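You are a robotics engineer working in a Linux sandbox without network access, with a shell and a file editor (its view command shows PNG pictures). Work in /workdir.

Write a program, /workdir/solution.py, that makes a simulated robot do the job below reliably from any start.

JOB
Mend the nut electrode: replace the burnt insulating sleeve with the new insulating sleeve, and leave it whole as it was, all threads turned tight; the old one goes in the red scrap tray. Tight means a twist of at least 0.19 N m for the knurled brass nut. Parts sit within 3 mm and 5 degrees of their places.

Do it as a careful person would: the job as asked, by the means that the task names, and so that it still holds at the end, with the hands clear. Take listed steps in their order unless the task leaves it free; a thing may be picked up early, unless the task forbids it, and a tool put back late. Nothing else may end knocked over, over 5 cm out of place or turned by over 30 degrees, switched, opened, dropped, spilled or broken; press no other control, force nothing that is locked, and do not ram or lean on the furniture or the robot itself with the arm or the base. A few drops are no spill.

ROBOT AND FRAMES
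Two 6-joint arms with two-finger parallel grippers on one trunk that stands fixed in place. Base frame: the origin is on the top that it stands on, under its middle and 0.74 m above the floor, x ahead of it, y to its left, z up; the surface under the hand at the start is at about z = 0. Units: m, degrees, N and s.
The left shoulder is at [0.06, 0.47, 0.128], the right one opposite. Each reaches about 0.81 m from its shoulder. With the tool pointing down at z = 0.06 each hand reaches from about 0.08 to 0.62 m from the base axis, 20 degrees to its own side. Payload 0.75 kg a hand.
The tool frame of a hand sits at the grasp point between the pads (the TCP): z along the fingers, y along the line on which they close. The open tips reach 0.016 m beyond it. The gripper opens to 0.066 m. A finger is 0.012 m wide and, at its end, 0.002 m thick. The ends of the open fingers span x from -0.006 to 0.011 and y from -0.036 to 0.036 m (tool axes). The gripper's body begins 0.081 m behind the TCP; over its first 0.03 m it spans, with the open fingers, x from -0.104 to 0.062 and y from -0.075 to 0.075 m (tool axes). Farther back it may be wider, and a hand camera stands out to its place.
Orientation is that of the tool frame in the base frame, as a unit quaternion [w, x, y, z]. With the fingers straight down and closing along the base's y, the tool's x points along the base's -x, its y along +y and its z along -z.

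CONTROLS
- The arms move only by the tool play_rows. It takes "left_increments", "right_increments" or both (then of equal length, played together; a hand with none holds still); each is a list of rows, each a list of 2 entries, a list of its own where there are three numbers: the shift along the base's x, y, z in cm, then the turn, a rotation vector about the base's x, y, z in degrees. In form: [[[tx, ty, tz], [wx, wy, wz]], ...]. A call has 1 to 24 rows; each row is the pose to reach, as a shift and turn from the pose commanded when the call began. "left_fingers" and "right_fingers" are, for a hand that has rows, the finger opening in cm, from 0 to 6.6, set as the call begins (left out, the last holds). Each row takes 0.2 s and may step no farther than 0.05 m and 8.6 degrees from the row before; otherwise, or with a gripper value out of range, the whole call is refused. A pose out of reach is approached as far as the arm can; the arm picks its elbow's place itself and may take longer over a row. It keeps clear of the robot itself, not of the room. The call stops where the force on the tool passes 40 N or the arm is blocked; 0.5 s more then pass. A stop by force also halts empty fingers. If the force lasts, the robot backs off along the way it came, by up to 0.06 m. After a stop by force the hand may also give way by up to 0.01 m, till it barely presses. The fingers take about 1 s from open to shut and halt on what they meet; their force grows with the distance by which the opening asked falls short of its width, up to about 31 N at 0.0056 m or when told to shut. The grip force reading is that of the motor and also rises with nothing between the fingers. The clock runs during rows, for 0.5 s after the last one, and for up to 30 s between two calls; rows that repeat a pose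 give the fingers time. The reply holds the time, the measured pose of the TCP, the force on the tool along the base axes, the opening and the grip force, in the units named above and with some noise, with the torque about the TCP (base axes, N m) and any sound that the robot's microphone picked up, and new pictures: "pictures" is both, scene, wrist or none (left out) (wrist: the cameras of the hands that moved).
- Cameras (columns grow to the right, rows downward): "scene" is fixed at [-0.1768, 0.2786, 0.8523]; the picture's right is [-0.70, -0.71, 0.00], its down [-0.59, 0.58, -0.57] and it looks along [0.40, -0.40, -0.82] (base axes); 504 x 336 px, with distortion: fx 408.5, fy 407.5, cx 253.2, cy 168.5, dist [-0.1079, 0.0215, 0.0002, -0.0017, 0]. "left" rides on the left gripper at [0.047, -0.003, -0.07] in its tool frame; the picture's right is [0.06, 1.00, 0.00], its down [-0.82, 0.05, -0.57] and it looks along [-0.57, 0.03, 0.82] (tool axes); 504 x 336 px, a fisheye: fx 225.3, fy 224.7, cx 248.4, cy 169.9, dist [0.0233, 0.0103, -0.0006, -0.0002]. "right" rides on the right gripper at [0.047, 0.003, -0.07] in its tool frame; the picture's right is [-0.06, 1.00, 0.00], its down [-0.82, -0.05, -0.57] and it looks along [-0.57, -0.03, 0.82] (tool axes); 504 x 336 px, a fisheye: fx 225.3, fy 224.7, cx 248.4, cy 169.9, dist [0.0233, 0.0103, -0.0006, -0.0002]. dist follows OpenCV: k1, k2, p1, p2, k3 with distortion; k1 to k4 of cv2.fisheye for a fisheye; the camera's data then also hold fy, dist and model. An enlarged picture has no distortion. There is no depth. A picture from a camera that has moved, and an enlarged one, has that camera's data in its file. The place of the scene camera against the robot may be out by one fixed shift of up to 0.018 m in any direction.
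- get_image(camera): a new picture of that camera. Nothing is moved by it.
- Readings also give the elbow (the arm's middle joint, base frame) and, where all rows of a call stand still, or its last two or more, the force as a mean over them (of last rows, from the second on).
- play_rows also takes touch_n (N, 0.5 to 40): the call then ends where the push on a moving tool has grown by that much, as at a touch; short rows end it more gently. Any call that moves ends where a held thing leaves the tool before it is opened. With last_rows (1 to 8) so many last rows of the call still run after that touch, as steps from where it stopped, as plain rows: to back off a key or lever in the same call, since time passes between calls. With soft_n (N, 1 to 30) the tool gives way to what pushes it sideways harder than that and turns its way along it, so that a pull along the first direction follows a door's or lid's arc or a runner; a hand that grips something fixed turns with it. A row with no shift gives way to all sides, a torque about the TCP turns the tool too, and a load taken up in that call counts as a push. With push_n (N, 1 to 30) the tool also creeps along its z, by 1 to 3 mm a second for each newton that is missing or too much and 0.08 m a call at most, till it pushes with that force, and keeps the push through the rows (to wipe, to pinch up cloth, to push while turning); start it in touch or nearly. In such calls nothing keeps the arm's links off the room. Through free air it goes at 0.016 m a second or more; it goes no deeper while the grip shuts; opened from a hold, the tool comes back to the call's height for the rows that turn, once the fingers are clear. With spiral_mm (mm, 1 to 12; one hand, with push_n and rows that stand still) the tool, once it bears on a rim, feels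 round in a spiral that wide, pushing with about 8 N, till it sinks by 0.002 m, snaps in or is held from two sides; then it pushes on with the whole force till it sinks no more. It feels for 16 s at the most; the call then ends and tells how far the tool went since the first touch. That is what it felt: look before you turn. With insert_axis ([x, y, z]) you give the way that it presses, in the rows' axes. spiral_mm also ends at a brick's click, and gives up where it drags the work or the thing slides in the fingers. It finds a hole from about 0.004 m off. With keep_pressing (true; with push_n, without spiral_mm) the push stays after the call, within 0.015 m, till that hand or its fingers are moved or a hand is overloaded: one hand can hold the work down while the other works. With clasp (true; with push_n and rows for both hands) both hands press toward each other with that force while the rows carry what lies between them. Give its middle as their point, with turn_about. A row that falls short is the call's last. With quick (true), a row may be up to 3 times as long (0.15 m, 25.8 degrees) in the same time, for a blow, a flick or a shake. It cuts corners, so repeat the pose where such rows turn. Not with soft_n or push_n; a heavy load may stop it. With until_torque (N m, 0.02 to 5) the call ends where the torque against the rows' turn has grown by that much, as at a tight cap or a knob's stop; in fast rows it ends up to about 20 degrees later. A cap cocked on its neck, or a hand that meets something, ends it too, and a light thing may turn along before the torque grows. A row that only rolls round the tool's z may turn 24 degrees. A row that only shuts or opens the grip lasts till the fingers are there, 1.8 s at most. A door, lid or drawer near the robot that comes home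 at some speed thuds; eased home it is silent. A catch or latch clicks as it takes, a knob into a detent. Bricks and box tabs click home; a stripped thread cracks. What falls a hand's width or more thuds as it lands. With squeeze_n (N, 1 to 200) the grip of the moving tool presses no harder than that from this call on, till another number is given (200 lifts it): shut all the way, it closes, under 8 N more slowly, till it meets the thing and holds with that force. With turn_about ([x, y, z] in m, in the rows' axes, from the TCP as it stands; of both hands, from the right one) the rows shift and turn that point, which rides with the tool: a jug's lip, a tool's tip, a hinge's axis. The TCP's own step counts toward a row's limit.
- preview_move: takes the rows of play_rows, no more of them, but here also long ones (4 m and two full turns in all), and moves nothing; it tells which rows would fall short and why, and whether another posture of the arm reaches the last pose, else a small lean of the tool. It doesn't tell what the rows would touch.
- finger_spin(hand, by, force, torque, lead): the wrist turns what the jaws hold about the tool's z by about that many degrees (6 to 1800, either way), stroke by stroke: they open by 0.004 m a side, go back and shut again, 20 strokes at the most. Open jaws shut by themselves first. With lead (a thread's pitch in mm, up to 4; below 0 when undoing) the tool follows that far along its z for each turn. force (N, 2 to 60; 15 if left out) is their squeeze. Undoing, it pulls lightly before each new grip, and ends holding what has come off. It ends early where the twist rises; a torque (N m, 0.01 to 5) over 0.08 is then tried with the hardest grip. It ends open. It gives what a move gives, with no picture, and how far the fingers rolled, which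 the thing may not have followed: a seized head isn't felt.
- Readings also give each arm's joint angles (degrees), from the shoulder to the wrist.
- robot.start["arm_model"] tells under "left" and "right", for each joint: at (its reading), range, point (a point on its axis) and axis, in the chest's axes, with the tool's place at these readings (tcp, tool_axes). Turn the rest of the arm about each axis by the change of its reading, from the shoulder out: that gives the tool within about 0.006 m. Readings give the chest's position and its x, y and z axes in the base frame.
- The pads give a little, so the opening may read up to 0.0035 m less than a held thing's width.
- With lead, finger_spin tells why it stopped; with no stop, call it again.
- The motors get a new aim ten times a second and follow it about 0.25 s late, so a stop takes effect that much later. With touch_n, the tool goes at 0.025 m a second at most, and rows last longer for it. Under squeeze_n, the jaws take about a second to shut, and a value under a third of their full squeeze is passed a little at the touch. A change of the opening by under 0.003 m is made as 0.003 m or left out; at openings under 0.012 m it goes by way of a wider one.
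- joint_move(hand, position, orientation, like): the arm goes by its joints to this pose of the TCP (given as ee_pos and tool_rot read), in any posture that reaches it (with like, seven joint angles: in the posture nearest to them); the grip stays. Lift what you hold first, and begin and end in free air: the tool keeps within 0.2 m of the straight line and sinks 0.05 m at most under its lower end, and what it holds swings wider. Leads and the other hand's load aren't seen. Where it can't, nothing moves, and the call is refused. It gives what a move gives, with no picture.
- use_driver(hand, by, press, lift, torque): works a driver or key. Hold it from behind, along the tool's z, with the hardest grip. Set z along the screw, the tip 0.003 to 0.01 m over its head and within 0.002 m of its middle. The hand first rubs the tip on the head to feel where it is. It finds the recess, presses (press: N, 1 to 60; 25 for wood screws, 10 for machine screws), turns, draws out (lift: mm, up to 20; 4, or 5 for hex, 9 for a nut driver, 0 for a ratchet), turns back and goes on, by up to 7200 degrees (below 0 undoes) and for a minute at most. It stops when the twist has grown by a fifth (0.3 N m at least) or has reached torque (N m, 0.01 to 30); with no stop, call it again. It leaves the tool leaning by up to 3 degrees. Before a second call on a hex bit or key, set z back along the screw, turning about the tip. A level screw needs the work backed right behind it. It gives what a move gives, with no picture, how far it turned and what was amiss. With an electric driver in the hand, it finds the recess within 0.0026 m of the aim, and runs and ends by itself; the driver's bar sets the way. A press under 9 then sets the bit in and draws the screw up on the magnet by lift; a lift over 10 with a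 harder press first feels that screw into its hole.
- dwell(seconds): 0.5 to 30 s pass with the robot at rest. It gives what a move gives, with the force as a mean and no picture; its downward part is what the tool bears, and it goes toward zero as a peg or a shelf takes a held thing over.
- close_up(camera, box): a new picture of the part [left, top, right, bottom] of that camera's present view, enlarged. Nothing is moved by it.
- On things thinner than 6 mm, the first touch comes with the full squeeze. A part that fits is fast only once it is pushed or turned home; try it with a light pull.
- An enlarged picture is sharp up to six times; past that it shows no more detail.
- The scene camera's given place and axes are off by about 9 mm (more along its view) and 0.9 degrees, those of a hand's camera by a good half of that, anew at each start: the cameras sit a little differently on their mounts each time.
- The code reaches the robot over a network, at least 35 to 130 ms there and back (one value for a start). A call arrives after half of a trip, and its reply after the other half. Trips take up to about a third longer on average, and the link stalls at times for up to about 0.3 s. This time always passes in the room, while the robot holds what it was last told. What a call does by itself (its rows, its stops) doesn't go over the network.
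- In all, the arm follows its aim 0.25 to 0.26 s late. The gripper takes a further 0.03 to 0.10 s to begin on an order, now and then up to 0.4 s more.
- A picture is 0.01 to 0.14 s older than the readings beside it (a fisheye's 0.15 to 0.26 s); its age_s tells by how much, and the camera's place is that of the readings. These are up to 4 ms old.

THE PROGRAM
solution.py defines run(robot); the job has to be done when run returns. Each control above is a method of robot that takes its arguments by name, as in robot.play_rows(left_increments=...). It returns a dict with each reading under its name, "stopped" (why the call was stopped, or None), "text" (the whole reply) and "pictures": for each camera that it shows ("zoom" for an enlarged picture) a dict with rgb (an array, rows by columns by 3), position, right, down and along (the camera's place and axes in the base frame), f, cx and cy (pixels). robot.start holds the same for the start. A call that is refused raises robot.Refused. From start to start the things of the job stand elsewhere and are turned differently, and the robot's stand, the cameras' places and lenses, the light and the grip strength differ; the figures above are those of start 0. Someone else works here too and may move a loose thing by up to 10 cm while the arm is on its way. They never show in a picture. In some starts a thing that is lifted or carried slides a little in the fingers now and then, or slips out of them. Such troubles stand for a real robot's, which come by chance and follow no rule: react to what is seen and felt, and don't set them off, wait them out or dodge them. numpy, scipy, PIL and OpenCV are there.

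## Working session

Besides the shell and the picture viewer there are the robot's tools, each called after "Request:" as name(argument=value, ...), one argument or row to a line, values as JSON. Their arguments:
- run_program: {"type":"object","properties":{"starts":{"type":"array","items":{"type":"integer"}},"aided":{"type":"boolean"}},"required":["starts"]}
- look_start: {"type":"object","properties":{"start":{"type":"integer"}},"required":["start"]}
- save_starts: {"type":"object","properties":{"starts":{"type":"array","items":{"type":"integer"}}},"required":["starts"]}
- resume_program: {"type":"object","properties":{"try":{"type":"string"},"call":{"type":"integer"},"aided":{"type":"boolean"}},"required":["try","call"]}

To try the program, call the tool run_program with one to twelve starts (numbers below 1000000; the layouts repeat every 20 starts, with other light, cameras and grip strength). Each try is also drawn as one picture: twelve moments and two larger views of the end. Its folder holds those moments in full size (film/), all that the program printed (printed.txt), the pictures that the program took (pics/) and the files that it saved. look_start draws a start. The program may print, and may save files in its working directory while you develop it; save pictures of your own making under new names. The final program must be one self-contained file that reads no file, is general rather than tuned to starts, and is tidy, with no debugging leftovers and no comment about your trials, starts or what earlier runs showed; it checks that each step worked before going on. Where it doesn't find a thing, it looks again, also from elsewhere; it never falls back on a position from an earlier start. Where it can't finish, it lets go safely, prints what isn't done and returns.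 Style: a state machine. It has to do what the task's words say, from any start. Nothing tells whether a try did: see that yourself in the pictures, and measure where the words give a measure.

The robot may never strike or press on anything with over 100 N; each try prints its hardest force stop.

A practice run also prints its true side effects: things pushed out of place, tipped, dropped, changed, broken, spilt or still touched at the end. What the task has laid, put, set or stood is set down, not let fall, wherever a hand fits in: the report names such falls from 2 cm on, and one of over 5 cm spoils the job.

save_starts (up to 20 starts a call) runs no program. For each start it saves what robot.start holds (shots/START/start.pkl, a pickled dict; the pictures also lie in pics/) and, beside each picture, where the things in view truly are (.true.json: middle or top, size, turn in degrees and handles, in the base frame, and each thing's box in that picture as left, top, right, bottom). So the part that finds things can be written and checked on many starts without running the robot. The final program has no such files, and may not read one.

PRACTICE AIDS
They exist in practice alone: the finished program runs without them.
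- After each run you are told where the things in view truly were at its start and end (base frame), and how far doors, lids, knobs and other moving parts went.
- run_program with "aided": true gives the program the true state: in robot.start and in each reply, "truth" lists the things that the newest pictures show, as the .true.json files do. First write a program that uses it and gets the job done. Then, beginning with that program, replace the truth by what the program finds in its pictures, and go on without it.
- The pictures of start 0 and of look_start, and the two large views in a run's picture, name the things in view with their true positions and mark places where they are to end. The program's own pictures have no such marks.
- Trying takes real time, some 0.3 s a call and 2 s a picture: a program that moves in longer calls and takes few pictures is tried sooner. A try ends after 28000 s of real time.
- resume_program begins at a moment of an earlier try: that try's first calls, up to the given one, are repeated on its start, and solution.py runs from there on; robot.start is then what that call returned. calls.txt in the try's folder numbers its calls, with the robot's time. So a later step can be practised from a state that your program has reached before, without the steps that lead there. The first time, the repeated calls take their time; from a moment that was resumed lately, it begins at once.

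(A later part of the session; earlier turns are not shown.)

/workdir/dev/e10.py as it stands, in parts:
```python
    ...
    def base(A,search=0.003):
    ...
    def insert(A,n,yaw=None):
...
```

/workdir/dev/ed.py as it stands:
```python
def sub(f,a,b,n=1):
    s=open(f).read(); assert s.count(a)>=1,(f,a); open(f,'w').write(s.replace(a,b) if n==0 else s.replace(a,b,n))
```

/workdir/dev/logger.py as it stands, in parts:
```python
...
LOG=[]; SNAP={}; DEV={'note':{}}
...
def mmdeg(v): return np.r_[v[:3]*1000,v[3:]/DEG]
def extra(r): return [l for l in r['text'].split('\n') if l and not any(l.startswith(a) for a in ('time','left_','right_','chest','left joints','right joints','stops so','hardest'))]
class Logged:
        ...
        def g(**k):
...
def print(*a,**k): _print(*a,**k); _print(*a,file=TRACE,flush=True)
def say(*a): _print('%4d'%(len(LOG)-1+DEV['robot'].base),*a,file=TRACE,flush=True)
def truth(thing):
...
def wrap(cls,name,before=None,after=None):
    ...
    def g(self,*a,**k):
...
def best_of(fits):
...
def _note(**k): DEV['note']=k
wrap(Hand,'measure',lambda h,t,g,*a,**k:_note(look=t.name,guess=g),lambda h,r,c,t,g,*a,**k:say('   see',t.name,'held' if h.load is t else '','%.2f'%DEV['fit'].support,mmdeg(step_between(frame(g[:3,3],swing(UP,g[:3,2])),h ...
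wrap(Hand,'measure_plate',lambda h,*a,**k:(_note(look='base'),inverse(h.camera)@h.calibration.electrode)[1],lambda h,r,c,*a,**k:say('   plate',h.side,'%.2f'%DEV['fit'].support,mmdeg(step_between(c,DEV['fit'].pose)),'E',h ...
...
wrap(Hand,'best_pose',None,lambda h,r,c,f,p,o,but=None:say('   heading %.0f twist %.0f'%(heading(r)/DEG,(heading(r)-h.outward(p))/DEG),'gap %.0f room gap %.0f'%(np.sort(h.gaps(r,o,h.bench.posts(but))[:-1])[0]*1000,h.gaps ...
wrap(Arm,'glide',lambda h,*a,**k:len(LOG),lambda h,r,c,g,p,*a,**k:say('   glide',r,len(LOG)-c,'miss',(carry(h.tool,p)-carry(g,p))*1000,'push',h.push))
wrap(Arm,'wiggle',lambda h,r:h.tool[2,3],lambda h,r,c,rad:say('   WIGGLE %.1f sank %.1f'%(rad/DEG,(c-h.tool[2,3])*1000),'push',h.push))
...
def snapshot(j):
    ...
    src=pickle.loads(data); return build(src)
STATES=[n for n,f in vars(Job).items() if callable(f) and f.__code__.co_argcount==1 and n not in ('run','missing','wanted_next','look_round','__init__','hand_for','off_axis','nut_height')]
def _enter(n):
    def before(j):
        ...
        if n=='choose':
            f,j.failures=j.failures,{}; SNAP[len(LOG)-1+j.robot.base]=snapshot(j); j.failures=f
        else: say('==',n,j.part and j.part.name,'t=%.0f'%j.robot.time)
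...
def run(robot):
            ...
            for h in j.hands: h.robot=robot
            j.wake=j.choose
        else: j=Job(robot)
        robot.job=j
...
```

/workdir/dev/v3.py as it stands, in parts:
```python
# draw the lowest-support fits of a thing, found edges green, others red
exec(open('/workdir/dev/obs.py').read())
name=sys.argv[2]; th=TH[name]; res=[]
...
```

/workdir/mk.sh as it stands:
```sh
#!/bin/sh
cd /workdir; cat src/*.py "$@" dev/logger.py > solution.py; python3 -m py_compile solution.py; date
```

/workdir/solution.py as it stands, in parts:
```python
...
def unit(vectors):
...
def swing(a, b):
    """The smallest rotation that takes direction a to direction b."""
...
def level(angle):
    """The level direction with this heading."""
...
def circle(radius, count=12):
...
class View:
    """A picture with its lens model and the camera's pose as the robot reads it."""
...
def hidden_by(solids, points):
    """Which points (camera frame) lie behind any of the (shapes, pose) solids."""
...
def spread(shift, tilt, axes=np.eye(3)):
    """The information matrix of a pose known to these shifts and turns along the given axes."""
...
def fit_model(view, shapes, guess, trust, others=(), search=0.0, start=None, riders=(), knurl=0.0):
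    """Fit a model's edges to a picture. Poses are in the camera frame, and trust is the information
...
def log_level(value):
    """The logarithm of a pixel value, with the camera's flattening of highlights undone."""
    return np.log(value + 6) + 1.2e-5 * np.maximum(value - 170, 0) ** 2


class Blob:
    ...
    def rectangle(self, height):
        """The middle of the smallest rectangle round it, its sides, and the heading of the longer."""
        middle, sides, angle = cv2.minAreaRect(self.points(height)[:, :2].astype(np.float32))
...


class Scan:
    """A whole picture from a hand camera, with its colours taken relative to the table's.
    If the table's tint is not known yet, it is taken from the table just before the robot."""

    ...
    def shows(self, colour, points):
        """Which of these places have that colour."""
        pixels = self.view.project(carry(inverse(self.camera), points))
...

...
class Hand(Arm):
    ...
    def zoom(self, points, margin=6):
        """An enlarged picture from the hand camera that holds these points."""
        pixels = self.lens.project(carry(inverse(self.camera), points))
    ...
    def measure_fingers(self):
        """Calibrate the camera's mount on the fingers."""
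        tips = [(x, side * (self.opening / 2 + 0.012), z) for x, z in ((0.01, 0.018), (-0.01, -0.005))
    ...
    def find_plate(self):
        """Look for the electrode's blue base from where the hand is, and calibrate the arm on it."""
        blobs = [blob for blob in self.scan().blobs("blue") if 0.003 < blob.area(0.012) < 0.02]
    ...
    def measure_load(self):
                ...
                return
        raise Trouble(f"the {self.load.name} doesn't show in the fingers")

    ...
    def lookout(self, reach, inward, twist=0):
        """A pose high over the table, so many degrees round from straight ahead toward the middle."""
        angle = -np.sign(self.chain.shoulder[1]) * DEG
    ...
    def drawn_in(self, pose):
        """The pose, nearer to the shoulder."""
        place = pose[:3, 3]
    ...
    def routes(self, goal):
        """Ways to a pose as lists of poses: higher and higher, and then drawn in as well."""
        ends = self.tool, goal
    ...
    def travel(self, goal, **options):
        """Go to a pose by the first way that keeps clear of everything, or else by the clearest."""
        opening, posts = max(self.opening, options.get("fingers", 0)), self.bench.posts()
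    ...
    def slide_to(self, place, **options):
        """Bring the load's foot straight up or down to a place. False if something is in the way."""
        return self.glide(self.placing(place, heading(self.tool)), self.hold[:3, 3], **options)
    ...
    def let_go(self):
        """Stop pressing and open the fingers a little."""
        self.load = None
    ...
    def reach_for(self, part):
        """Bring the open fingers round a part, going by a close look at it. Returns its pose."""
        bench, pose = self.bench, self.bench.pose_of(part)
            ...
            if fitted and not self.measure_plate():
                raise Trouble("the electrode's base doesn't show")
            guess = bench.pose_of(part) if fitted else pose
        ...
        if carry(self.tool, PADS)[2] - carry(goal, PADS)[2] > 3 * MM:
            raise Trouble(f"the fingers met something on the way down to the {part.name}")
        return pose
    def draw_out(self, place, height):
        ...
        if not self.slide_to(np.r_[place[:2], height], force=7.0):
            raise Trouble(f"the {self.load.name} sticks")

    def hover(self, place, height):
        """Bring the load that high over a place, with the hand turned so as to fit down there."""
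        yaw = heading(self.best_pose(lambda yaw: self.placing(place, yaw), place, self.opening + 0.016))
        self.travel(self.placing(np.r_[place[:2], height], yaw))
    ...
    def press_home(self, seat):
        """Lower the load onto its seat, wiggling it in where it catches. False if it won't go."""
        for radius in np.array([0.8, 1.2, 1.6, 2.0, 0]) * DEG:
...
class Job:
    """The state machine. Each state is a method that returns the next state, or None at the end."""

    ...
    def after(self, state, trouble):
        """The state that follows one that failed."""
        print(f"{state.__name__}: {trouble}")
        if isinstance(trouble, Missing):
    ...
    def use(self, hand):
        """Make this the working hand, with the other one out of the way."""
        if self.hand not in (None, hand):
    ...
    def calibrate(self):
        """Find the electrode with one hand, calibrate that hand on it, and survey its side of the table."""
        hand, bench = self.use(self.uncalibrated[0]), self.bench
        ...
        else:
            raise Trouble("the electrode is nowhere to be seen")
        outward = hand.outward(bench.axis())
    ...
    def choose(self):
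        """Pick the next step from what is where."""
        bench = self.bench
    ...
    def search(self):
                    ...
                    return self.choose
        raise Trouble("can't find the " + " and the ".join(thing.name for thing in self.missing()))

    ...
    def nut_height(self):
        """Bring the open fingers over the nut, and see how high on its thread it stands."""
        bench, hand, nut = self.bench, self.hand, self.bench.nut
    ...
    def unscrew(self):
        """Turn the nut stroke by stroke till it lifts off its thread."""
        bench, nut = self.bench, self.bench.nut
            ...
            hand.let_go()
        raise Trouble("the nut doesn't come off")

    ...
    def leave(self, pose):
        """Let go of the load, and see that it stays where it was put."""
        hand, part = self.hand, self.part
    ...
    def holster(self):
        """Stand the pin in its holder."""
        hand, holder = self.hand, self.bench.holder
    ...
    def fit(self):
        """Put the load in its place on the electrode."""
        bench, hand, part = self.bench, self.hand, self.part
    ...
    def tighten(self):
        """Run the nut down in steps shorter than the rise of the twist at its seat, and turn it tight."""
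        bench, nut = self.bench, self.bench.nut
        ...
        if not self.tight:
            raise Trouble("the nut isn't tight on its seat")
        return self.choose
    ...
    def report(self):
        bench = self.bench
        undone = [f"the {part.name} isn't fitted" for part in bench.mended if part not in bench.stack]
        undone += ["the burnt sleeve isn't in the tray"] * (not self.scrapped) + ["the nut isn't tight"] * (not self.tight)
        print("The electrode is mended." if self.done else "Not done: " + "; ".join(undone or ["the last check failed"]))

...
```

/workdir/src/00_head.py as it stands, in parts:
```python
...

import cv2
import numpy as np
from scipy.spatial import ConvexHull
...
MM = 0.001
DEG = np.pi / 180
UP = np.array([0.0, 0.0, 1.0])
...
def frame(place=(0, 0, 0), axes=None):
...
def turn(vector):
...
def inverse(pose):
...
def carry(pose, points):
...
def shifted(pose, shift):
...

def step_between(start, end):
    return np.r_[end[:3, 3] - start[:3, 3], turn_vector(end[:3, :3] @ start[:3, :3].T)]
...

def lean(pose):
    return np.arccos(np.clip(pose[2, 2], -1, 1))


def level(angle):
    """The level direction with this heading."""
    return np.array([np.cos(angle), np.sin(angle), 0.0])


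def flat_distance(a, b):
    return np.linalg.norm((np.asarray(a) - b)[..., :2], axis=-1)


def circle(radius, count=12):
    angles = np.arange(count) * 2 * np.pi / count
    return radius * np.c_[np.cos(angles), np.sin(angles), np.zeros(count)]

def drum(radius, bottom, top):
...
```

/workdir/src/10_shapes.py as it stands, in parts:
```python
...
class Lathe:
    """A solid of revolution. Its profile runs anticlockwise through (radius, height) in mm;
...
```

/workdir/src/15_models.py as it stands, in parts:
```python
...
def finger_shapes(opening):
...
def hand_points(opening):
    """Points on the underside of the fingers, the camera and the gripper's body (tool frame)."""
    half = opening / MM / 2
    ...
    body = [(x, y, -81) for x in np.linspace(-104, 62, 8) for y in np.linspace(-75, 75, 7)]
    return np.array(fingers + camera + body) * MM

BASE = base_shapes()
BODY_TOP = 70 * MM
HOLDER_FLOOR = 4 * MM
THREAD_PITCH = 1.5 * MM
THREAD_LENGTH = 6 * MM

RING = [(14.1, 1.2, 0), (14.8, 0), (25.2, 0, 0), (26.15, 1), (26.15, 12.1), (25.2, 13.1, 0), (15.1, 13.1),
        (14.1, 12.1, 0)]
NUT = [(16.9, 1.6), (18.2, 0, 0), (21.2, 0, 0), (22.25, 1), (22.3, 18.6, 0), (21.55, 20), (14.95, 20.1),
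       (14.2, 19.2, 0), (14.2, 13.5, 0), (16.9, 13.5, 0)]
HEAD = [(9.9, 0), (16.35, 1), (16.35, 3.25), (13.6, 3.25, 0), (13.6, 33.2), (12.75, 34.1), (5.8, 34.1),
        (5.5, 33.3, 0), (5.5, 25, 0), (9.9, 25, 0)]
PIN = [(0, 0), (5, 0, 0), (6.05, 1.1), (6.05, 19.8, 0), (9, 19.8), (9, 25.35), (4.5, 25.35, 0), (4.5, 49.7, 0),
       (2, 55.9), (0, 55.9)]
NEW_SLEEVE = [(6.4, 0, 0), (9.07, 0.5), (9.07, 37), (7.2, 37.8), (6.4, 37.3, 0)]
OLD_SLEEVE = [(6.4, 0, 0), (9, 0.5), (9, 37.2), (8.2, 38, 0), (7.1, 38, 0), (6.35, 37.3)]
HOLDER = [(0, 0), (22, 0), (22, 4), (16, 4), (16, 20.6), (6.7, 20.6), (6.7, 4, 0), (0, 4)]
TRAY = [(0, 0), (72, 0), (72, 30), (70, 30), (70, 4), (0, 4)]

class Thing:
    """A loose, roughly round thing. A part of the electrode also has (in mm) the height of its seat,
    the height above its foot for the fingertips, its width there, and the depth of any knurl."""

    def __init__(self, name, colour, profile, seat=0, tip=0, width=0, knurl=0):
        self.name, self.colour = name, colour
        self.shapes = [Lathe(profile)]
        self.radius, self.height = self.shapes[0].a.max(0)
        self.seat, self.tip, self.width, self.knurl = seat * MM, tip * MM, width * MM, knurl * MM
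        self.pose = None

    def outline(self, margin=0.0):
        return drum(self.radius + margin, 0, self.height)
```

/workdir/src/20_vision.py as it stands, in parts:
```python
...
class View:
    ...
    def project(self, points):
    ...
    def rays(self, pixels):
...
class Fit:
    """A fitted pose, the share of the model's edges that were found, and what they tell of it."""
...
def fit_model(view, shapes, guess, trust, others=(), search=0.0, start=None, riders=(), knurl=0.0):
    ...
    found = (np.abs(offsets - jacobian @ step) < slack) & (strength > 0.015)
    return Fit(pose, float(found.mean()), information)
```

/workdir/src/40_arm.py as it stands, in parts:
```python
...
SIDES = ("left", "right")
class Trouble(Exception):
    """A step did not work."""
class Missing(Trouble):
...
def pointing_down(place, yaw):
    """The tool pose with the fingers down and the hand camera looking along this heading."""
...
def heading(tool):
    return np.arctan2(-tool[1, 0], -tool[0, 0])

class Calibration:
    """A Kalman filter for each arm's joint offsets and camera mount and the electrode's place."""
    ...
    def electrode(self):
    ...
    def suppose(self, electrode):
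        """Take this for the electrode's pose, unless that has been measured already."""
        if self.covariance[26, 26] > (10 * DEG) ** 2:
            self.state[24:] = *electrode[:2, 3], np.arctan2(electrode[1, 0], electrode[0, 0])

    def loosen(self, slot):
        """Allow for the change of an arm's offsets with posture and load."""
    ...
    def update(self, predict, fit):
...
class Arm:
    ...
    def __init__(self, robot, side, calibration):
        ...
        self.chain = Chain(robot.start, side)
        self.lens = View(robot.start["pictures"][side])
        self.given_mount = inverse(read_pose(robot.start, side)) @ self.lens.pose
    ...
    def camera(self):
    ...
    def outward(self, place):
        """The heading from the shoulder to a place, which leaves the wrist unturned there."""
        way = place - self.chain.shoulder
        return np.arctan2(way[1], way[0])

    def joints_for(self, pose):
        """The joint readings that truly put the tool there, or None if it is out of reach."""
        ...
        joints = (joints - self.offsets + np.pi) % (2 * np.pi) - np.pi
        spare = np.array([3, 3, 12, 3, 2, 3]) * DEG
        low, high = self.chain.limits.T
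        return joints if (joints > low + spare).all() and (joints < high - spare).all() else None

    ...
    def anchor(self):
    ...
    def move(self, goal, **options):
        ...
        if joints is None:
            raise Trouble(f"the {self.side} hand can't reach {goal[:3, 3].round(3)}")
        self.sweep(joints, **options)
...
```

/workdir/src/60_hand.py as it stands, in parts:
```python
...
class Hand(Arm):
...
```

View /tmp/a.png

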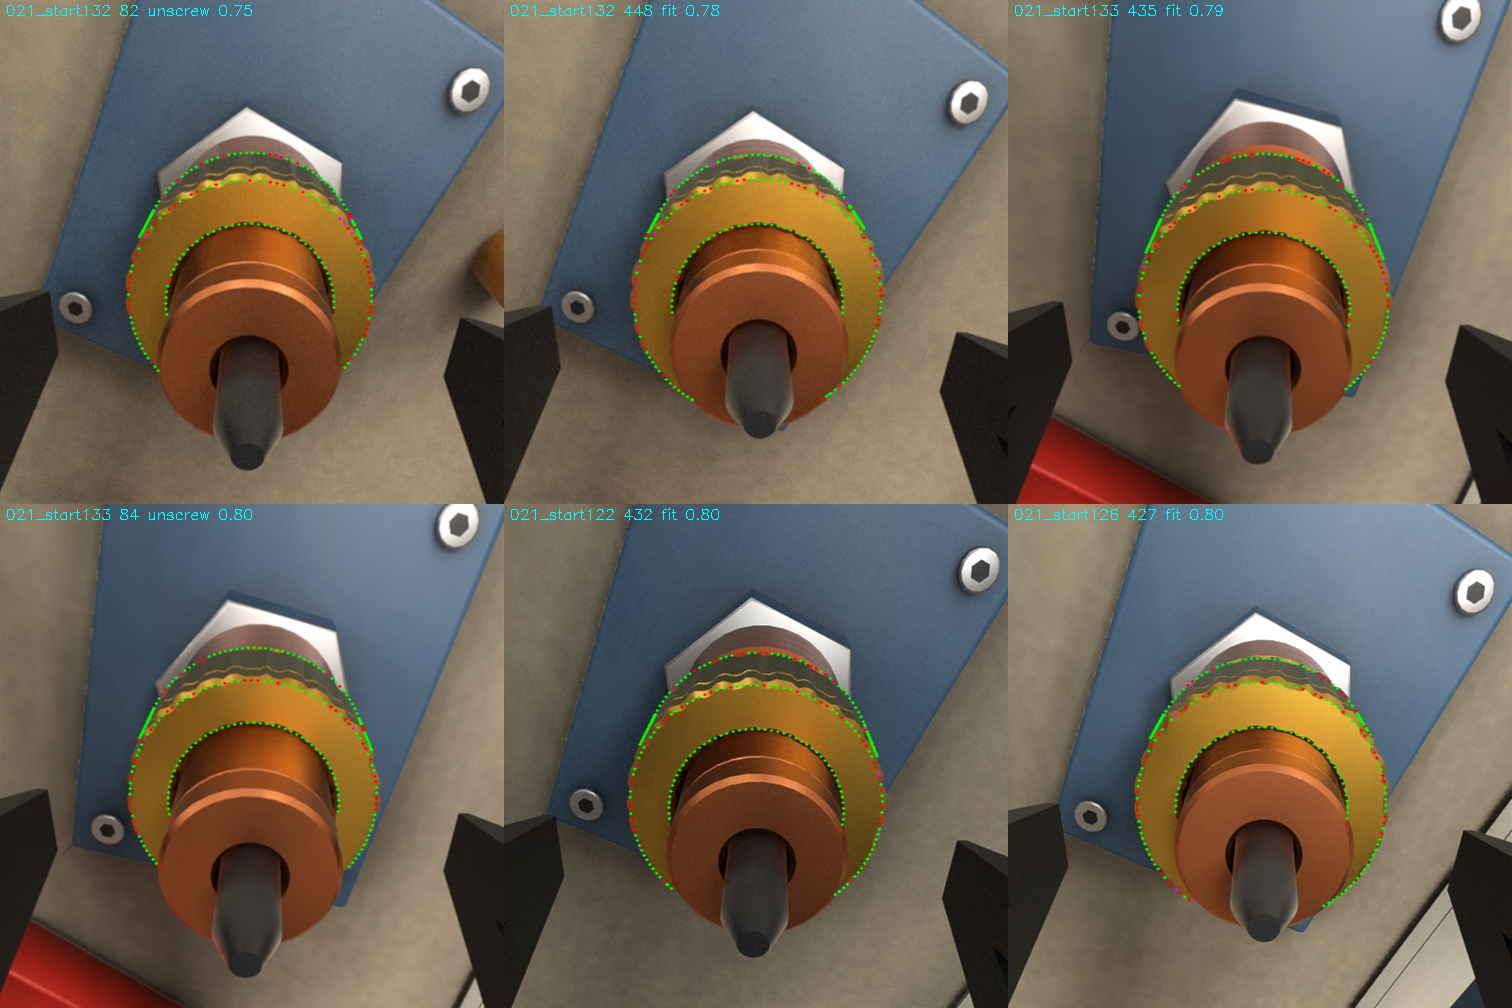

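```bash
cd /workdir && cat > /tmp/e.py <<'E'
import sys; sys.path.insert(0,'/workdir/dev')
from ed import sub
f='/workdir/src/00_head.py'
sub(f,"import cv2\n","from collections import Counter\n\nimport cv2\n")
sub(f,'''def step_between(''','''def swung(pose, pivot, vector):
    """The pose after a turn about a point."""
    return frame(pivot, turn(vector)) @ shifted(pose, -pivot)


def step_between(''')
sub(f,'''def lean(pose):
    return np.arccos(np.clip(pose[2, 2], -1, 1))
''','''def lean(pose):
    return np.arccos(np.clip(pose[2, 2], -1, 1))


def upright(pose):
    return lean(pose) < 7 * DEG


def straightened(pose, height):
    """A pose that is nearly upright, set straight at that height; any other as it is."""
    return frame(np.r_[pose[:2, 3], height]) if upright(pose) else pose


def bearing(direction):
    return np.arctan2(direction[1], direction[0])
''')
f='/workdir/src/15_models.py'
sub(f,'''    """Points on the underside of the fingers, the camera and the gripper's body (tool frame)."""''','''    """Points on the fingers, the camera, the gripper's body and the wrist (tool frame)."""''')
sub(f,'''    return np.array(fingers + camera + body) * MM''','''    return np.vstack([fingers, camera, body, drum(60, -140, -200)]) * MM''')
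sub(f,"BODY_TOP = 70 * MM\n","BODY_TOP = 70 * MM\nPLATE = np.array([45, 60, 12]) * MM\nTRAY_INSIDE = np.array([62, 52, 4]) * MM\n")
s=open(f).read(); s=s[:s.index('class Thing')]+'''class Thing:
    """A loose, roughly round thing, and the leans (degrees) at which it can come to rest.
    A part of the electrode also has (in mm) the height of its seat, the height above its foot
    at which it is pinched, its width there, and the depth of any knurl."""

    def __init__(self, name, colour, profile, leans=(0,), seat=0, pinch=0, width=0, knurl=0):
        self.name, self.colour, self.leans = name, colour, leans
        self.shapes = [Lathe(profile)]
        self.radius, self.height = self.shapes[0].a.max(0)
        self.seat, self.pinch, self.width, self.knurl = np.array([seat, pinch, width, knurl]) * MM
        self.middle = UP * self.height / 2
        self.pose = None

    def outline(self, margin=0.0):
        return drum(self.radius + margin, 0, self.height)

    def span(self, pose):
        """The heights of its lowest and highest points."""
        heights = carry(pose, self.outline())[:, 2]
        return heights.min(), heights.max()

    def rests(self, leans):
        """The poses in which it can rest at these leans, with its middle over the origin."""
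        for angle in leans:
            for yaw in range(0, 360, 15) if angle == 90 else [0]:
                pose = frame(axes=turn(UP * yaw * DEG) @ turn([0, angle * DEG, 0]))
                yield shifted(pose, -np.r_[carry(pose, self.middle)[:2], self.span(pose)[0]])
'''
open(f,'w').write(s)
f='/workdir/src/20_vision.py'
sub(f,"return Fit(pose, float(found.mean()), information)","return Fit(pose, found.sum() / max(len(found), 60), information)")
E
python3 /tmp/e.py
cat > src/25_scan.py <<'E'


# ---------------------------------------------------------------- colours

COLOURS = {
    "table": lambda light, warm, green: (np.hypot(warm, green) < 0.045) & (light > -1.1),
    "blue": lambda light, warm, green: (warm < -0.4) & (light > -1.4),
    "grey": lambda light, warm, green: (warm > -0.42) & (warm < -0.16) & (light > -0.8),
    "white": lambda light, warm, green: (warm > -0.3) & (warm < -0.06) & (light > 0),
    "black": lambda light, warm, green: (np.abs(warm) < 0.4) & (light < -0.6),
    "brass": lambda light, warm, green: (warm > 0.35) & (green > 0.45 * warm),
    "orange": lambda light, warm, green: (warm > 0.35) & (green > 0.05 * warm) & (green < 0.45 * warm),
    "copper": lambda light, warm, green: (warm > 0.35) & (green < 0.05 * warm) & (green > -0.5 * warm),
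    "red": lambda light, warm, green: (warm > 0.5) & (green < -0.5 * warm),
}


def log_level(value):
    """The logarithm of a pixel value, with the camera's flattening of highlights undone."""
    return np.log(value + 6) + 1.2e-5 * np.maximum(value - 170, 0) ** 2


def square(size):
    return np.ones((size, size), np.uint8)


def patches(mask, smallest):
    """The connected patches of a mask that have at least so many pixels."""
    _, labels, stats, _ = cv2.connectedComponentsWithStats(mask)
    return [labels == label for label in np.flatnonzero(stats[1:, cv2.CC_STAT_AREA] >= smallest) + 1]


class Blob:
    """A patch of one colour: its pixels' rays from the camera, and how much bare ground borders it."""

    def __init__(self, eye, rays, pixel_angle, bordered):
        self.eye, self.rays, self.pixel_angle, self.bordered = eye, rays, pixel_angle, bordered

    def points(self, height):
        return self.eye + self.rays * (height - self.eye[2]) / self.rays[:, 2:]

    def area(self, height):
        return ((self.points(height) - self.eye) ** 2).sum() * self.pixel_angle ** 2

    def rectangle(self, height):
        """The middle of the smallest rectangle round it, its sides, and the heading of the longer."""
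        middle, sides, angle = cv2.minAreaRect(self.points(height)[:, :2].astype(np.float32))
        return np.r_[middle, 0], np.sort(sides), (angle + 90 * (sides[1] > sides[0])) * DEG

    def middle(self, height):
        return self.rectangle(height)[0]


class Scan:
    """A whole picture from a hand camera, with its colours taken relative to the table's.
    If the table's tint is not known yet, it is taken from the table just before the robot."""

    def __init__(self, view, camera, tint=None):
        self.view, self.camera = view, camera
        pixels = np.dstack(np.meshgrid(*map(np.arange, view.size)))
        self.rays = (view.rays(pixels.reshape(-1, 2)) @ camera[:3, :3].T).reshape(view.rgb.shape)
        self.downward = self.rays[..., 2] < -0.4
        smooth = cv2.GaussianBlur(view.rgb.astype(np.float32), (0, 0), 0.8)
        red, green, blue = log_level(smooth).transpose(2, 0, 1)
        tints, light = np.dstack([red - blue, green - blue]), (red + green + blue) / 3
        lit = self.downward & (light > log_level(60)) & (red < log_level(250))
        if tint is None:
            ahead = camera[0, 3] - camera[2, 3] * self.rays[..., 0] / np.minimum(self.rays[..., 2], -0.4)
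            tint = np.median(tints[lit & (self.rays[..., 2] < -0.85) & (ahead > 0.02) & (ahead < 0.22)], 0)
        self.tint = tint
        plain = lit & (np.linalg.norm(tints - tint, axis=2) < 0.04)
        ceiling = np.where(blue < log_level(230), log_level(255), np.inf)
        warm, green = (channel - np.minimum(blue + t, ceiling) for channel, t in zip((red, green), tint))
        shades = light - np.median(light[plain] if plain.any() else light), warm, 2 * green - warm
        self.masks = {colour: cv2.morphologyEx((rule(*shades) & self.downward).astype(np.uint8),
                                               cv2.MORPH_OPEN, square(3))
                      for colour, rule in COLOURS.items()}
        self.masks["table"] = sum(patches(self.masks["table"], 1500), np.zeros(view.rgb.shape[:2], np.uint8))

    def blobs(self, colour):
        ground = (self.masks["table"] | self.masks["blue"] | self.masks["red"]) > 0
        for patch in patches(cv2.morphologyEx(self.masks[colour], cv2.MORPH_CLOSE, square(5)), 20):
            near, far = (cv2.dilate(patch.astype(np.uint8), square(size)) for size in (9, 17))
            bordered = ground[far > near].sum() / max((far > near).sum(), 1)
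            yield Blob(self.camera[:3, 3], self.rays[patch], 1 / self.view.f[0], bordered)

    def shows(self, colour, points):
        """Which of these places have that colour."""
        pixels = self.view.project(carry(inverse(self.camera), points))
        column, row = np.clip(pixels.round(), 0, self.view.size - 1).astype(int).T
        return (self.masks[colour][row, column] > 0) & self.view.inside(pixels)
E
cat > src/50_bench.py <<'E'


# ---------------------------------------------------------------- what is where

CELL = 5 * MM
TABLE_CORNER = np.array([-0.1, -0.6])
TABLE_CELLS = np.dstack(np.mgrid[:160, :240, :1][..., 0]) * CELL + np.r_[TABLE_CORNER, 0]
TRUNK = [(0, 0, 0.055, 0.06), (0, 0, 0.03, 1.0)]


class Bench:
    """What is known of the things on the table, and of the room between them."""

    def __init__(self):
        self.calibration = Calibration()
        self.old = Thing("burnt sleeve", "black", OLD_SLEEVE, (0, 90), seat=50, pinch=30, width=17)
        self.new = Thing("new sleeve", "orange", NEW_SLEEVE, (0, 90), seat=50, pinch=30, width=17)
        self.pin = Thing("guide pin", "black", PIN, (0, 90), seat=68, pinch=40, width=7.5)
        self.head = Thing("copper head", "copper", HEAD, (0, 90, 180), seat=70, pinch=21, width=26)
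        self.nut = Thing("brass nut", "brass", NUT, (0, 90, 180), seat=60, pinch=10, width=43, knurl=0.4)
        self.ring = Thing("spatter ring", "white", RING, seat=80, pinch=9, width=50.5)
        self.holder = Thing("pin holder", "grey", HOLDER)
        self.tray = Thing("scrap tray", "red", TRAY)
        self.mended = [self.new, self.pin, self.head, self.nut, self.ring]
        self.stack = [self.old] + self.mended[1:]
        self.things = [self.tray, self.holder, self.old] + self.mended
        self.bare = np.zeros(TABLE_CELLS.shape[:2], bool)
        self.room = np.zeros(self.bare.shape)

    # ---- the things

    def axis(self, height=0.0):
        return self.calibration.electrode[:3, 3] + UP * height

    def top(self):
        return max([BODY_TOP] + [part.seat + part.height for part in self.stack])

    def rest(self, part):
        """Where a part's foot comes to rest when it is put on the electrode."""
        return self.axis(part.seat + THREAD_LENGTH * (part is self.nut))

    def goes_on_top(self, part):
        return part in self.mended[len(self.stack):][:1] or (part is self.old and not self.stack)

    def mount(self, part):
        part.pose = None
        self.stack.append(part)

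    def forget(self, thing):
        thing.pose = None
        if thing in self.stack:
            self.stack.remove(thing)

    def pose_of(self, thing):
        return frame(self.axis(thing.seat)) if thing in self.stack else thing.pose

    def placed(self, but=None):
        """The things whose places are known, each with its pose."""
        poses = [(thing, self.pose_of(thing)) for thing in self.things if thing is not but]
        return [(thing, pose) for thing, pose in poses if pose is not None]

    def floor(self, place):
        """The height of what is under a place: the base plate, the tray's floor or the table."""
        for pose, size in ((self.calibration.electrode, PLATE), (self.tray.pose, TRAY_INSIDE)):
            if pose is not None and (np.abs(carry(inverse(pose), place)) < size)[:2].all():
                return size[2]
        return 0.0

    def scrapped(self):
        pose = self.old.pose
        return pose is not None and self.floor(carry(pose, self.old.middle)) == TRAY_INSIDE[2]

    # ---- the room between them

    def posts(self, but=None):
        """Upright cylinders (x, y, radius, top) that hold all known obstacles."""
        posts = TRUNK + [(*self.axis()[:2], 0.02, BODY_TOP)]
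        for y in (-0.028, 0.028):
            posts.append((*carry(self.calibration.electrode, (0, y, 0))[:2], 0.055, 0.015))
        for thing, pose in self.placed(but):
            points, middle = carry(pose, thing.outline()), carry(pose, thing.middle)
            posts.append((*middle[:2], flat_distance(points, middle).max(), points[:, 2].max()))
        return np.array(posts)

    def note_table(self, scan):
        self.bare |= scan.shows("table", TABLE_CELLS.reshape(-1, 3)).reshape(self.bare.shape)
        self.chart()

    def chart(self):
        """Find each cell's distance from the large areas that are neither bare nor known."""
        unknown = ~self.bare
        for x, y, radius, _ in self.posts():
            unknown &= flat_distance(TABLE_CELLS, (x, y, 0)) > radius
        disc = cv2.getStructuringElement(cv2.MORPH_ELLIPSE, (13, 13))
        unknown = cv2.morphologyEx(unknown.astype(np.uint8), cv2.MORPH_OPEN, disc)
        outside, inside = (cv2.distanceTransform(m, cv2.DIST_L2, 5) for m in (1 - unknown, unknown))
        self.room = np.clip(outside - inside, -30, 60) * CELL

    def room_at(self, points):
        cells = np.clip((points[..., :2] - TABLE_CORNER) / CELL + 0.5, 0, np.array(self.room.shape) - 1)
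        return self.room[tuple(cells.astype(int).T)]

    def gaps(self, points, posts):
        """The points' least distance from each post, from the table, and from the unknown areas.
        What stands on those is taken to lean back like the leaflet."""
        beside = flat_distance(points[:, None, :2], posts[:, :2]) - posts[:, 2]
        above = points[:, 2:] - posts[:, 3]
        outside = np.hypot(np.maximum(beside, 0), np.maximum(above, 0))
        apart = outside + np.minimum(np.maximum(beside, above), 0)
        unknown = 0.9 * (self.room_at(points) + 0.5 * points[:, 2])
        return np.r_[apart.min(0), points[:, 2].min(), unknown.min()]

    def free_spot(self, arm):
        """A bare spot for a part, in easy reach, with room for the hand, as near the electrode as may be."""
        cells = TABLE_CELLS[cv2.erode(self.bare.astype(np.uint8), square(13)) > 0]
        if not len(cells):
            raise Trouble("no bare table is known")
        posts = self.posts()
        beside = flat_distance(cells[:, None, :2], posts[:, :2]) - posts[:, 2]
        wanted = np.interp(posts[:, 3], [0.015, 0.04, 0.065, 0.09], [0.045, 0.065, 0.07, 0.11])
        reach = arm.reach(cells)
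        lacks = np.c_[wanted - beside, 0.09 - self.room_at(cells), 0.04 - cells[:, 0],
                      0.25 - reach, reach - 0.49]
        return cells[np.argmin(flat_distance(cells, self.axis()) + 10 * np.maximum(lacks, 0).sum(1))]
E
```

```text
(no output)
```

```bash
cd /workdir && rm src/60_hand.py && cat > src/55_eye.py <<'E'


# ---------------------------------------------------------------- looking

PADS = np.array([3.5, 0, 11.4]) * MM
TIPS = np.array([0, 0, 16.4]) * MM
FAIR_FIT, GOOD_FIT = 0.55, 0.7


class Eye(Arm):
    """An arm that looks at the things on the bench, and at its load, with its hand camera."""

    def __init__(self, robot, side, bench):
        super().__init__(robot, side, bench.calibration)
        self.bench = bench
        self.load, self.hold = None, None
        self.tint = None

    def zoom(self, points, margin=6):
        """An enlarged picture from the hand camera that holds these points."""
        pixels = self.lens.project(carry(inverse(self.camera), points))
        low = np.clip(pixels.min(0) - margin, 0, self.lens.size - 40)
        high = np.clip(pixels.max(0) + margin, low + 40, self.lens.size)
        reply = self.robot.close_up(camera=self.side, box=[int(v) for v in np.r_[low, high]])
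        return View(reply["pictures"]["zoom"])

    def scan(self):
        view = View(self.robot.get_image(camera=self.side)["pictures"][self.side])
        scan = Scan(view, self.camera, self.tint)
        self.tint = scan.tint
        return scan

    def solids(self, but=()):
        """The fingers, the load, the electrode's base and the things on the bench, in the camera frame."""
        back, tool = inverse(self.camera), inverse(self.mount)
        solids = [(finger_shapes(self.opening), tool), (BASE, back @ self.calibration.electrode)]
        solids += [(thing.shapes, back @ pose) for thing, pose in self.bench.placed(self.bench.tray)]
        if self.load:
            solids.append((self.load.shapes, tool @ self.hold))
        return [(shapes, pose) for shapes, pose in solids if shapes not in but]

    def in_sight(self, points):
        """Which points are in the picture, with nothing known before them."""
        points = carry(inverse(self.camera), points)
        return self.lens.inside(self.lens.project(points)) & ~hidden_by(self.solids(), points)

    # ---- calibrating

    def measure_fingers(self):
        """Calibrate the camera's mount on the fingers."""
        tips = [(x, side * (self.opening / 2 + 0.012), z)
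                for x, z in ((0.01, 0.018), (-0.01, -0.005)) for side in (1, -1)]
        view, guess = self.zoom(carry(self.tool, tips), 14), inverse(self.mount)
        fit = best_of(fit_model(view, finger_shapes(self.opening), guess, spread(5 * MM, 0.4 * DEG),
                                search=0.012, start=shifted(guess, unit(guess[:3, 3]) * depth * MM))
                      for depth in (-6, -3, 0, 3, 6))
        if fit.support > GOOD_FIT:
            self.calibration.update(lambda: inverse(self.mount), fit)
        return fit.support > GOOD_FIT

    def measure_base(self, guess, search, tilts):
        """Calibrate the arm on the electrode's base. False if it does not show there."""
        corners = [(x * MM, y * MM, 0.01) for x, y in rectangle(47, 62)]
        outline = np.vstack([corners, drum(0.02 + search, 0.05, 0.1)])
        view, guess = self.zoom(carry(guess, outline), 6 + search / MM), inverse(self.camera) @ guess
        stack = [(part.shapes, frame(UP * part.seat)) for part in self.bench.stack]
        others = self.solids([BASE] + [shapes for shapes, _ in stack])
        trust = spread(0.01 + search, 2 * DEG + np.ptp(tilts) * DEG)
        fit = best_of(fit_model(view, BASE, guess, trust, others, search, riders=stack,
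                                start=guess @ frame(axes=turn([a * DEG, b * DEG, 0])))
                      for a in tilts for b in tilts)
        if fit.support > 0.65:
            self.calibration.loosen(self.slot)
            self.calibration.update(lambda: inverse(self.camera) @ self.calibration.electrode, fit)
        return fit.support > 0.65

    def find_base(self):
        """Look for the electrode's blue base from where the hand is, and calibrate the arm on it."""
        blobs = [blob for blob in self.scan().blobs("blue") if 0.003 < blob.area(PLATE[2]) < 0.02]
        for blob in sorted(blobs, key=lambda blob: -blob.bordered)[:3]:
            middle, _, along = blob.rectangle(PLATE[2])
            guess = frame(middle, turn(UP * (along % np.pi - np.pi / 2)))
            self.calibration.suppose(guess)
            if self.measure_base(guess, 0.015, (-4, 0, 4)):
                return True
        return False

    def recalibrate(self, roughly=False):
        """Calibrate the arm anew on the electrode's base, from near by."""
        searches = [(0.003, (0,))] * (not roughly) + [(0.018, (-2, 0, 2))]
        if not any(self.measure_base(self.calibration.electrode, *search) for search in searches):
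            raise Trouble("the electrode's base doesn't show")

    # ---- measuring

    def match(self, thing, guesses, search, tilt, depth, enough=FAIR_FIT):
        """A thing's pose, from a picture of the places where it may be; None if it isn't there."""
        outline = thing.outline(search + 0.012 * (thing.knurl > 0))
        view = self.zoom(np.vstack([carry(guess, outline) for guess in guesses]))
        back, others = inverse(self.camera), self.solids([thing.shapes])
        trust = spread([search, search, depth], tilt, back[:3, :3])
        fit = best_of(fit_model(view, thing.shapes, back @ guess, trust, others, search, knurl=thing.knurl)
                      for guess in guesses)
        pose = self.camera @ fit.pose
        return frame(pose[:3, 3], swing(UP, pose[:3, 2])) if fit.support > enough else None

    def measure(self, thing, guess, search, tilt=0.4 * DEG, depth=1.5 * MM, enough=FAIR_FIT):
        """The same for one place."""
        guesses = [shifted(guess, UP * rise * depth) for rise in (-1.3, 0, 1.3)]
        return self.match(thing, guesses, search, tilt, depth, enough)

    def locate(self, thing, search):
        """Measure a thing where it is taken to be, and note and return its pose."""
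        guess = self.bench.pose_of(thing)
        loosely = {} if upright(guess) else {"tilt": 8 * DEG, "depth": 3 * MM}
        seen = self.measure(thing, guess, search, **loosely)
        if seen is None:
            raise Missing(thing)
        pose = straightened(seen, guess[2, 3])
        thing.pose = None if thing in self.bench.stack else pose
        return pose

    def measure_load(self):
        """See how the load sits in the fingers now; it may have slid down or swung between the pads."""
        pose, pads = self.tool @ self.hold, carry(self.tool, PADS)
        seen = self.measure(self.load, pose, 2 * MM, 1.5 * DEG, enough=GOOD_FIT)
        if seen is None:
            guesses = [shifted(swung(pose, pads, self.tool[:3, 1] * angle * DEG), -UP * drop * MM)
                       for angle in range(-24, 25, 8) for drop in range(-5, 21, 5)]
            seen = self.match(self.load, guesses, 4 * MM, 5 * DEG, 3 * MM)
        if seen is None:
            raise Trouble(f"the {self.load.name} doesn't show in the fingers")
        self.hold = inverse(self.tool) @ seen

    # ---- finding

    def strays(self, thing, scan):
        """The patches of a thing's colour and size that nothing known accounts for, likeliest first."""
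        bench, height, ranked = self.bench, thing.height / 2, []
        size = 2 * thing.radius * np.hypot(1.5 * thing.radius, 0.6 * thing.height)
        for blob in scan.blobs(thing.colour):
            misfit, middle = abs(np.log(blob.area(height) / size)), blob.middle(height)
            if (misfit < 1.3 and blob.bordered > 0.25 and bench.room_at(middle) > 0
                    and (thing.pose is None or flat_distance(middle, thing.pose[:3, 3]) < 0.14)
                    and self.in_sight(blob.points(bench.floor(middle) + MM)[::5]).mean() > 0.5):
                ranked.append((misfit - blob.bordered, blob))
        return [blob for _, blob in sorted(ranked, key=lambda entry: entry[0])[:3]]

    def find(self, thing, scan):
        """The pose of a thing that shows where it was not known to be, or None."""
        bench, holder = self.bench, self.bench.holder
        if thing is bench.tray:
            return self.find_tray(scan)
        if thing is bench.pin and holder.pose is not None:
            seat = shifted(holder.pose, UP * HOLDER_FLOOR)
            elsewhere = thing.pose is None or flat_distance(thing.pose[:3, 3], seat[:3, 3]) > 0.01
            if elsewhere and self.in_sight([carry(seat, UP * 0.045)])[0]:
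                if self.measure(thing, seat, 8 * MM, enough=GOOD_FIT) is not None:
                    return seat
        for blob in self.strays(thing, scan):
            floor = bench.floor(blob.middle(thing.height / 2))
            guesses = [shifted(rest, blob.middle(floor + carry(rest, thing.middle)[2]) + UP * floor)
                       for rest in thing.rests(thing.leans if thing.pose is None else thing.leans[:1])]
            tilt = 0.4 * DEG if len(guesses) == 1 else 4 * DEG
            seen = self.match(thing, guesses, 8 * MM, tilt, 3 * MM, 0.62)
            if seen is not None:
                return straightened(seen, floor)
        return None

    def find_tray(self, scan):
        for blob in scan.blobs("red"):
            middle, sides, along = blob.rectangle(self.bench.tray.height / 2)
            if 0.095 < sides[0] < 0.145 and 0.115 < sides[1] < 0.165 and blob.bordered > 0.4:
                return frame(middle, turn(UP * along))
        return None

    def find_on_electrode(self, part):
        """The pose of a part that has come to rest on the electrode, seated or cocked, or None."""
        heights = np.arange(part.seat, self.bench.top() + 0.005, 0.008)
        for tilts in (np.zeros((1, 3)), np.vstack([circle(12 * DEG, 6), circle(26 * DEG, 10)])):
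            guesses = [frame(self.bench.axis(height), turn(tilt)) for height in heights for tilt in tilts]
            seen = self.match(part, guesses, 8 * MM, 8 * DEG, 5 * MM, GOOD_FIT)
            if seen is not None:
                return seen
        return None

    def look_round(self):
        """Look for the loose things in a new picture. True if one of them shows in a new place."""
        bench, scan, news = self.bench, self.scan(), False
        if self.tool[2, 3] > 0.25:
            bench.note_table(scan)
        for thing in bench.things:
            pose = None if thing in bench.stack + [self.load] else self.find(thing, scan)
            if pose is not None:
                news |= thing.pose is None or flat_distance(pose[:3, 3], thing.pose[:3, 3]) > 0.02
                thing.pose = pose
                bench.chart()
        return news

    def glance(self):
        """Make sure that nothing has been moved, before the hand goes down among the things."""
        if self.look_round():
            raise Trouble("something has been moved")
E
cat > src/60_hand.py <<'E'


# ---------------------------------------------------------------- handling

WIDEST = 0.066
FULL_SQUEEZE = 200
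MARGIN = 22 * MM
OVER_ALL = 0.07
TWISTS = np.arange(-105, 106, 15) * DEG
STEEPEST = 45 * DEG
LOOKOUT_HEIGHT = 0.32
LOOKOUTS = [(0.33, 65, 0), (0.33, 42, 85), (0.33, 35, 0), (0.31, 85, -40), (0.41, 62, -70), (0.41, 62, 70),
            (0.36, 15, 0)]


def pinching(place, yaw, slant):
    """The tool pose with the pads at a place and the fingers slanted toward the camera's heading."""
    return pointing_down(place, yaw) @ frame(axes=turn([0, -slant, 0])) @ frame(-PADS)


def tips_at(tool, height):
    return shifted(tool, UP * (height - carry(tool, TIPS)[2]))


class Hand(Eye):
    """An arm that gets about the bench and handles the things on it."""

    def play(self, aims, fingers=None, **options):
        super().play(aims, fingers, **options)
        if self.load and not self.holds(self.load):
            raise Trouble(f"the {self.load.name} has slipped from the fingers")

    def holds(self, part):
        return abs(self.opening - part.width) < 3.5 * MM

    # ---- getting about

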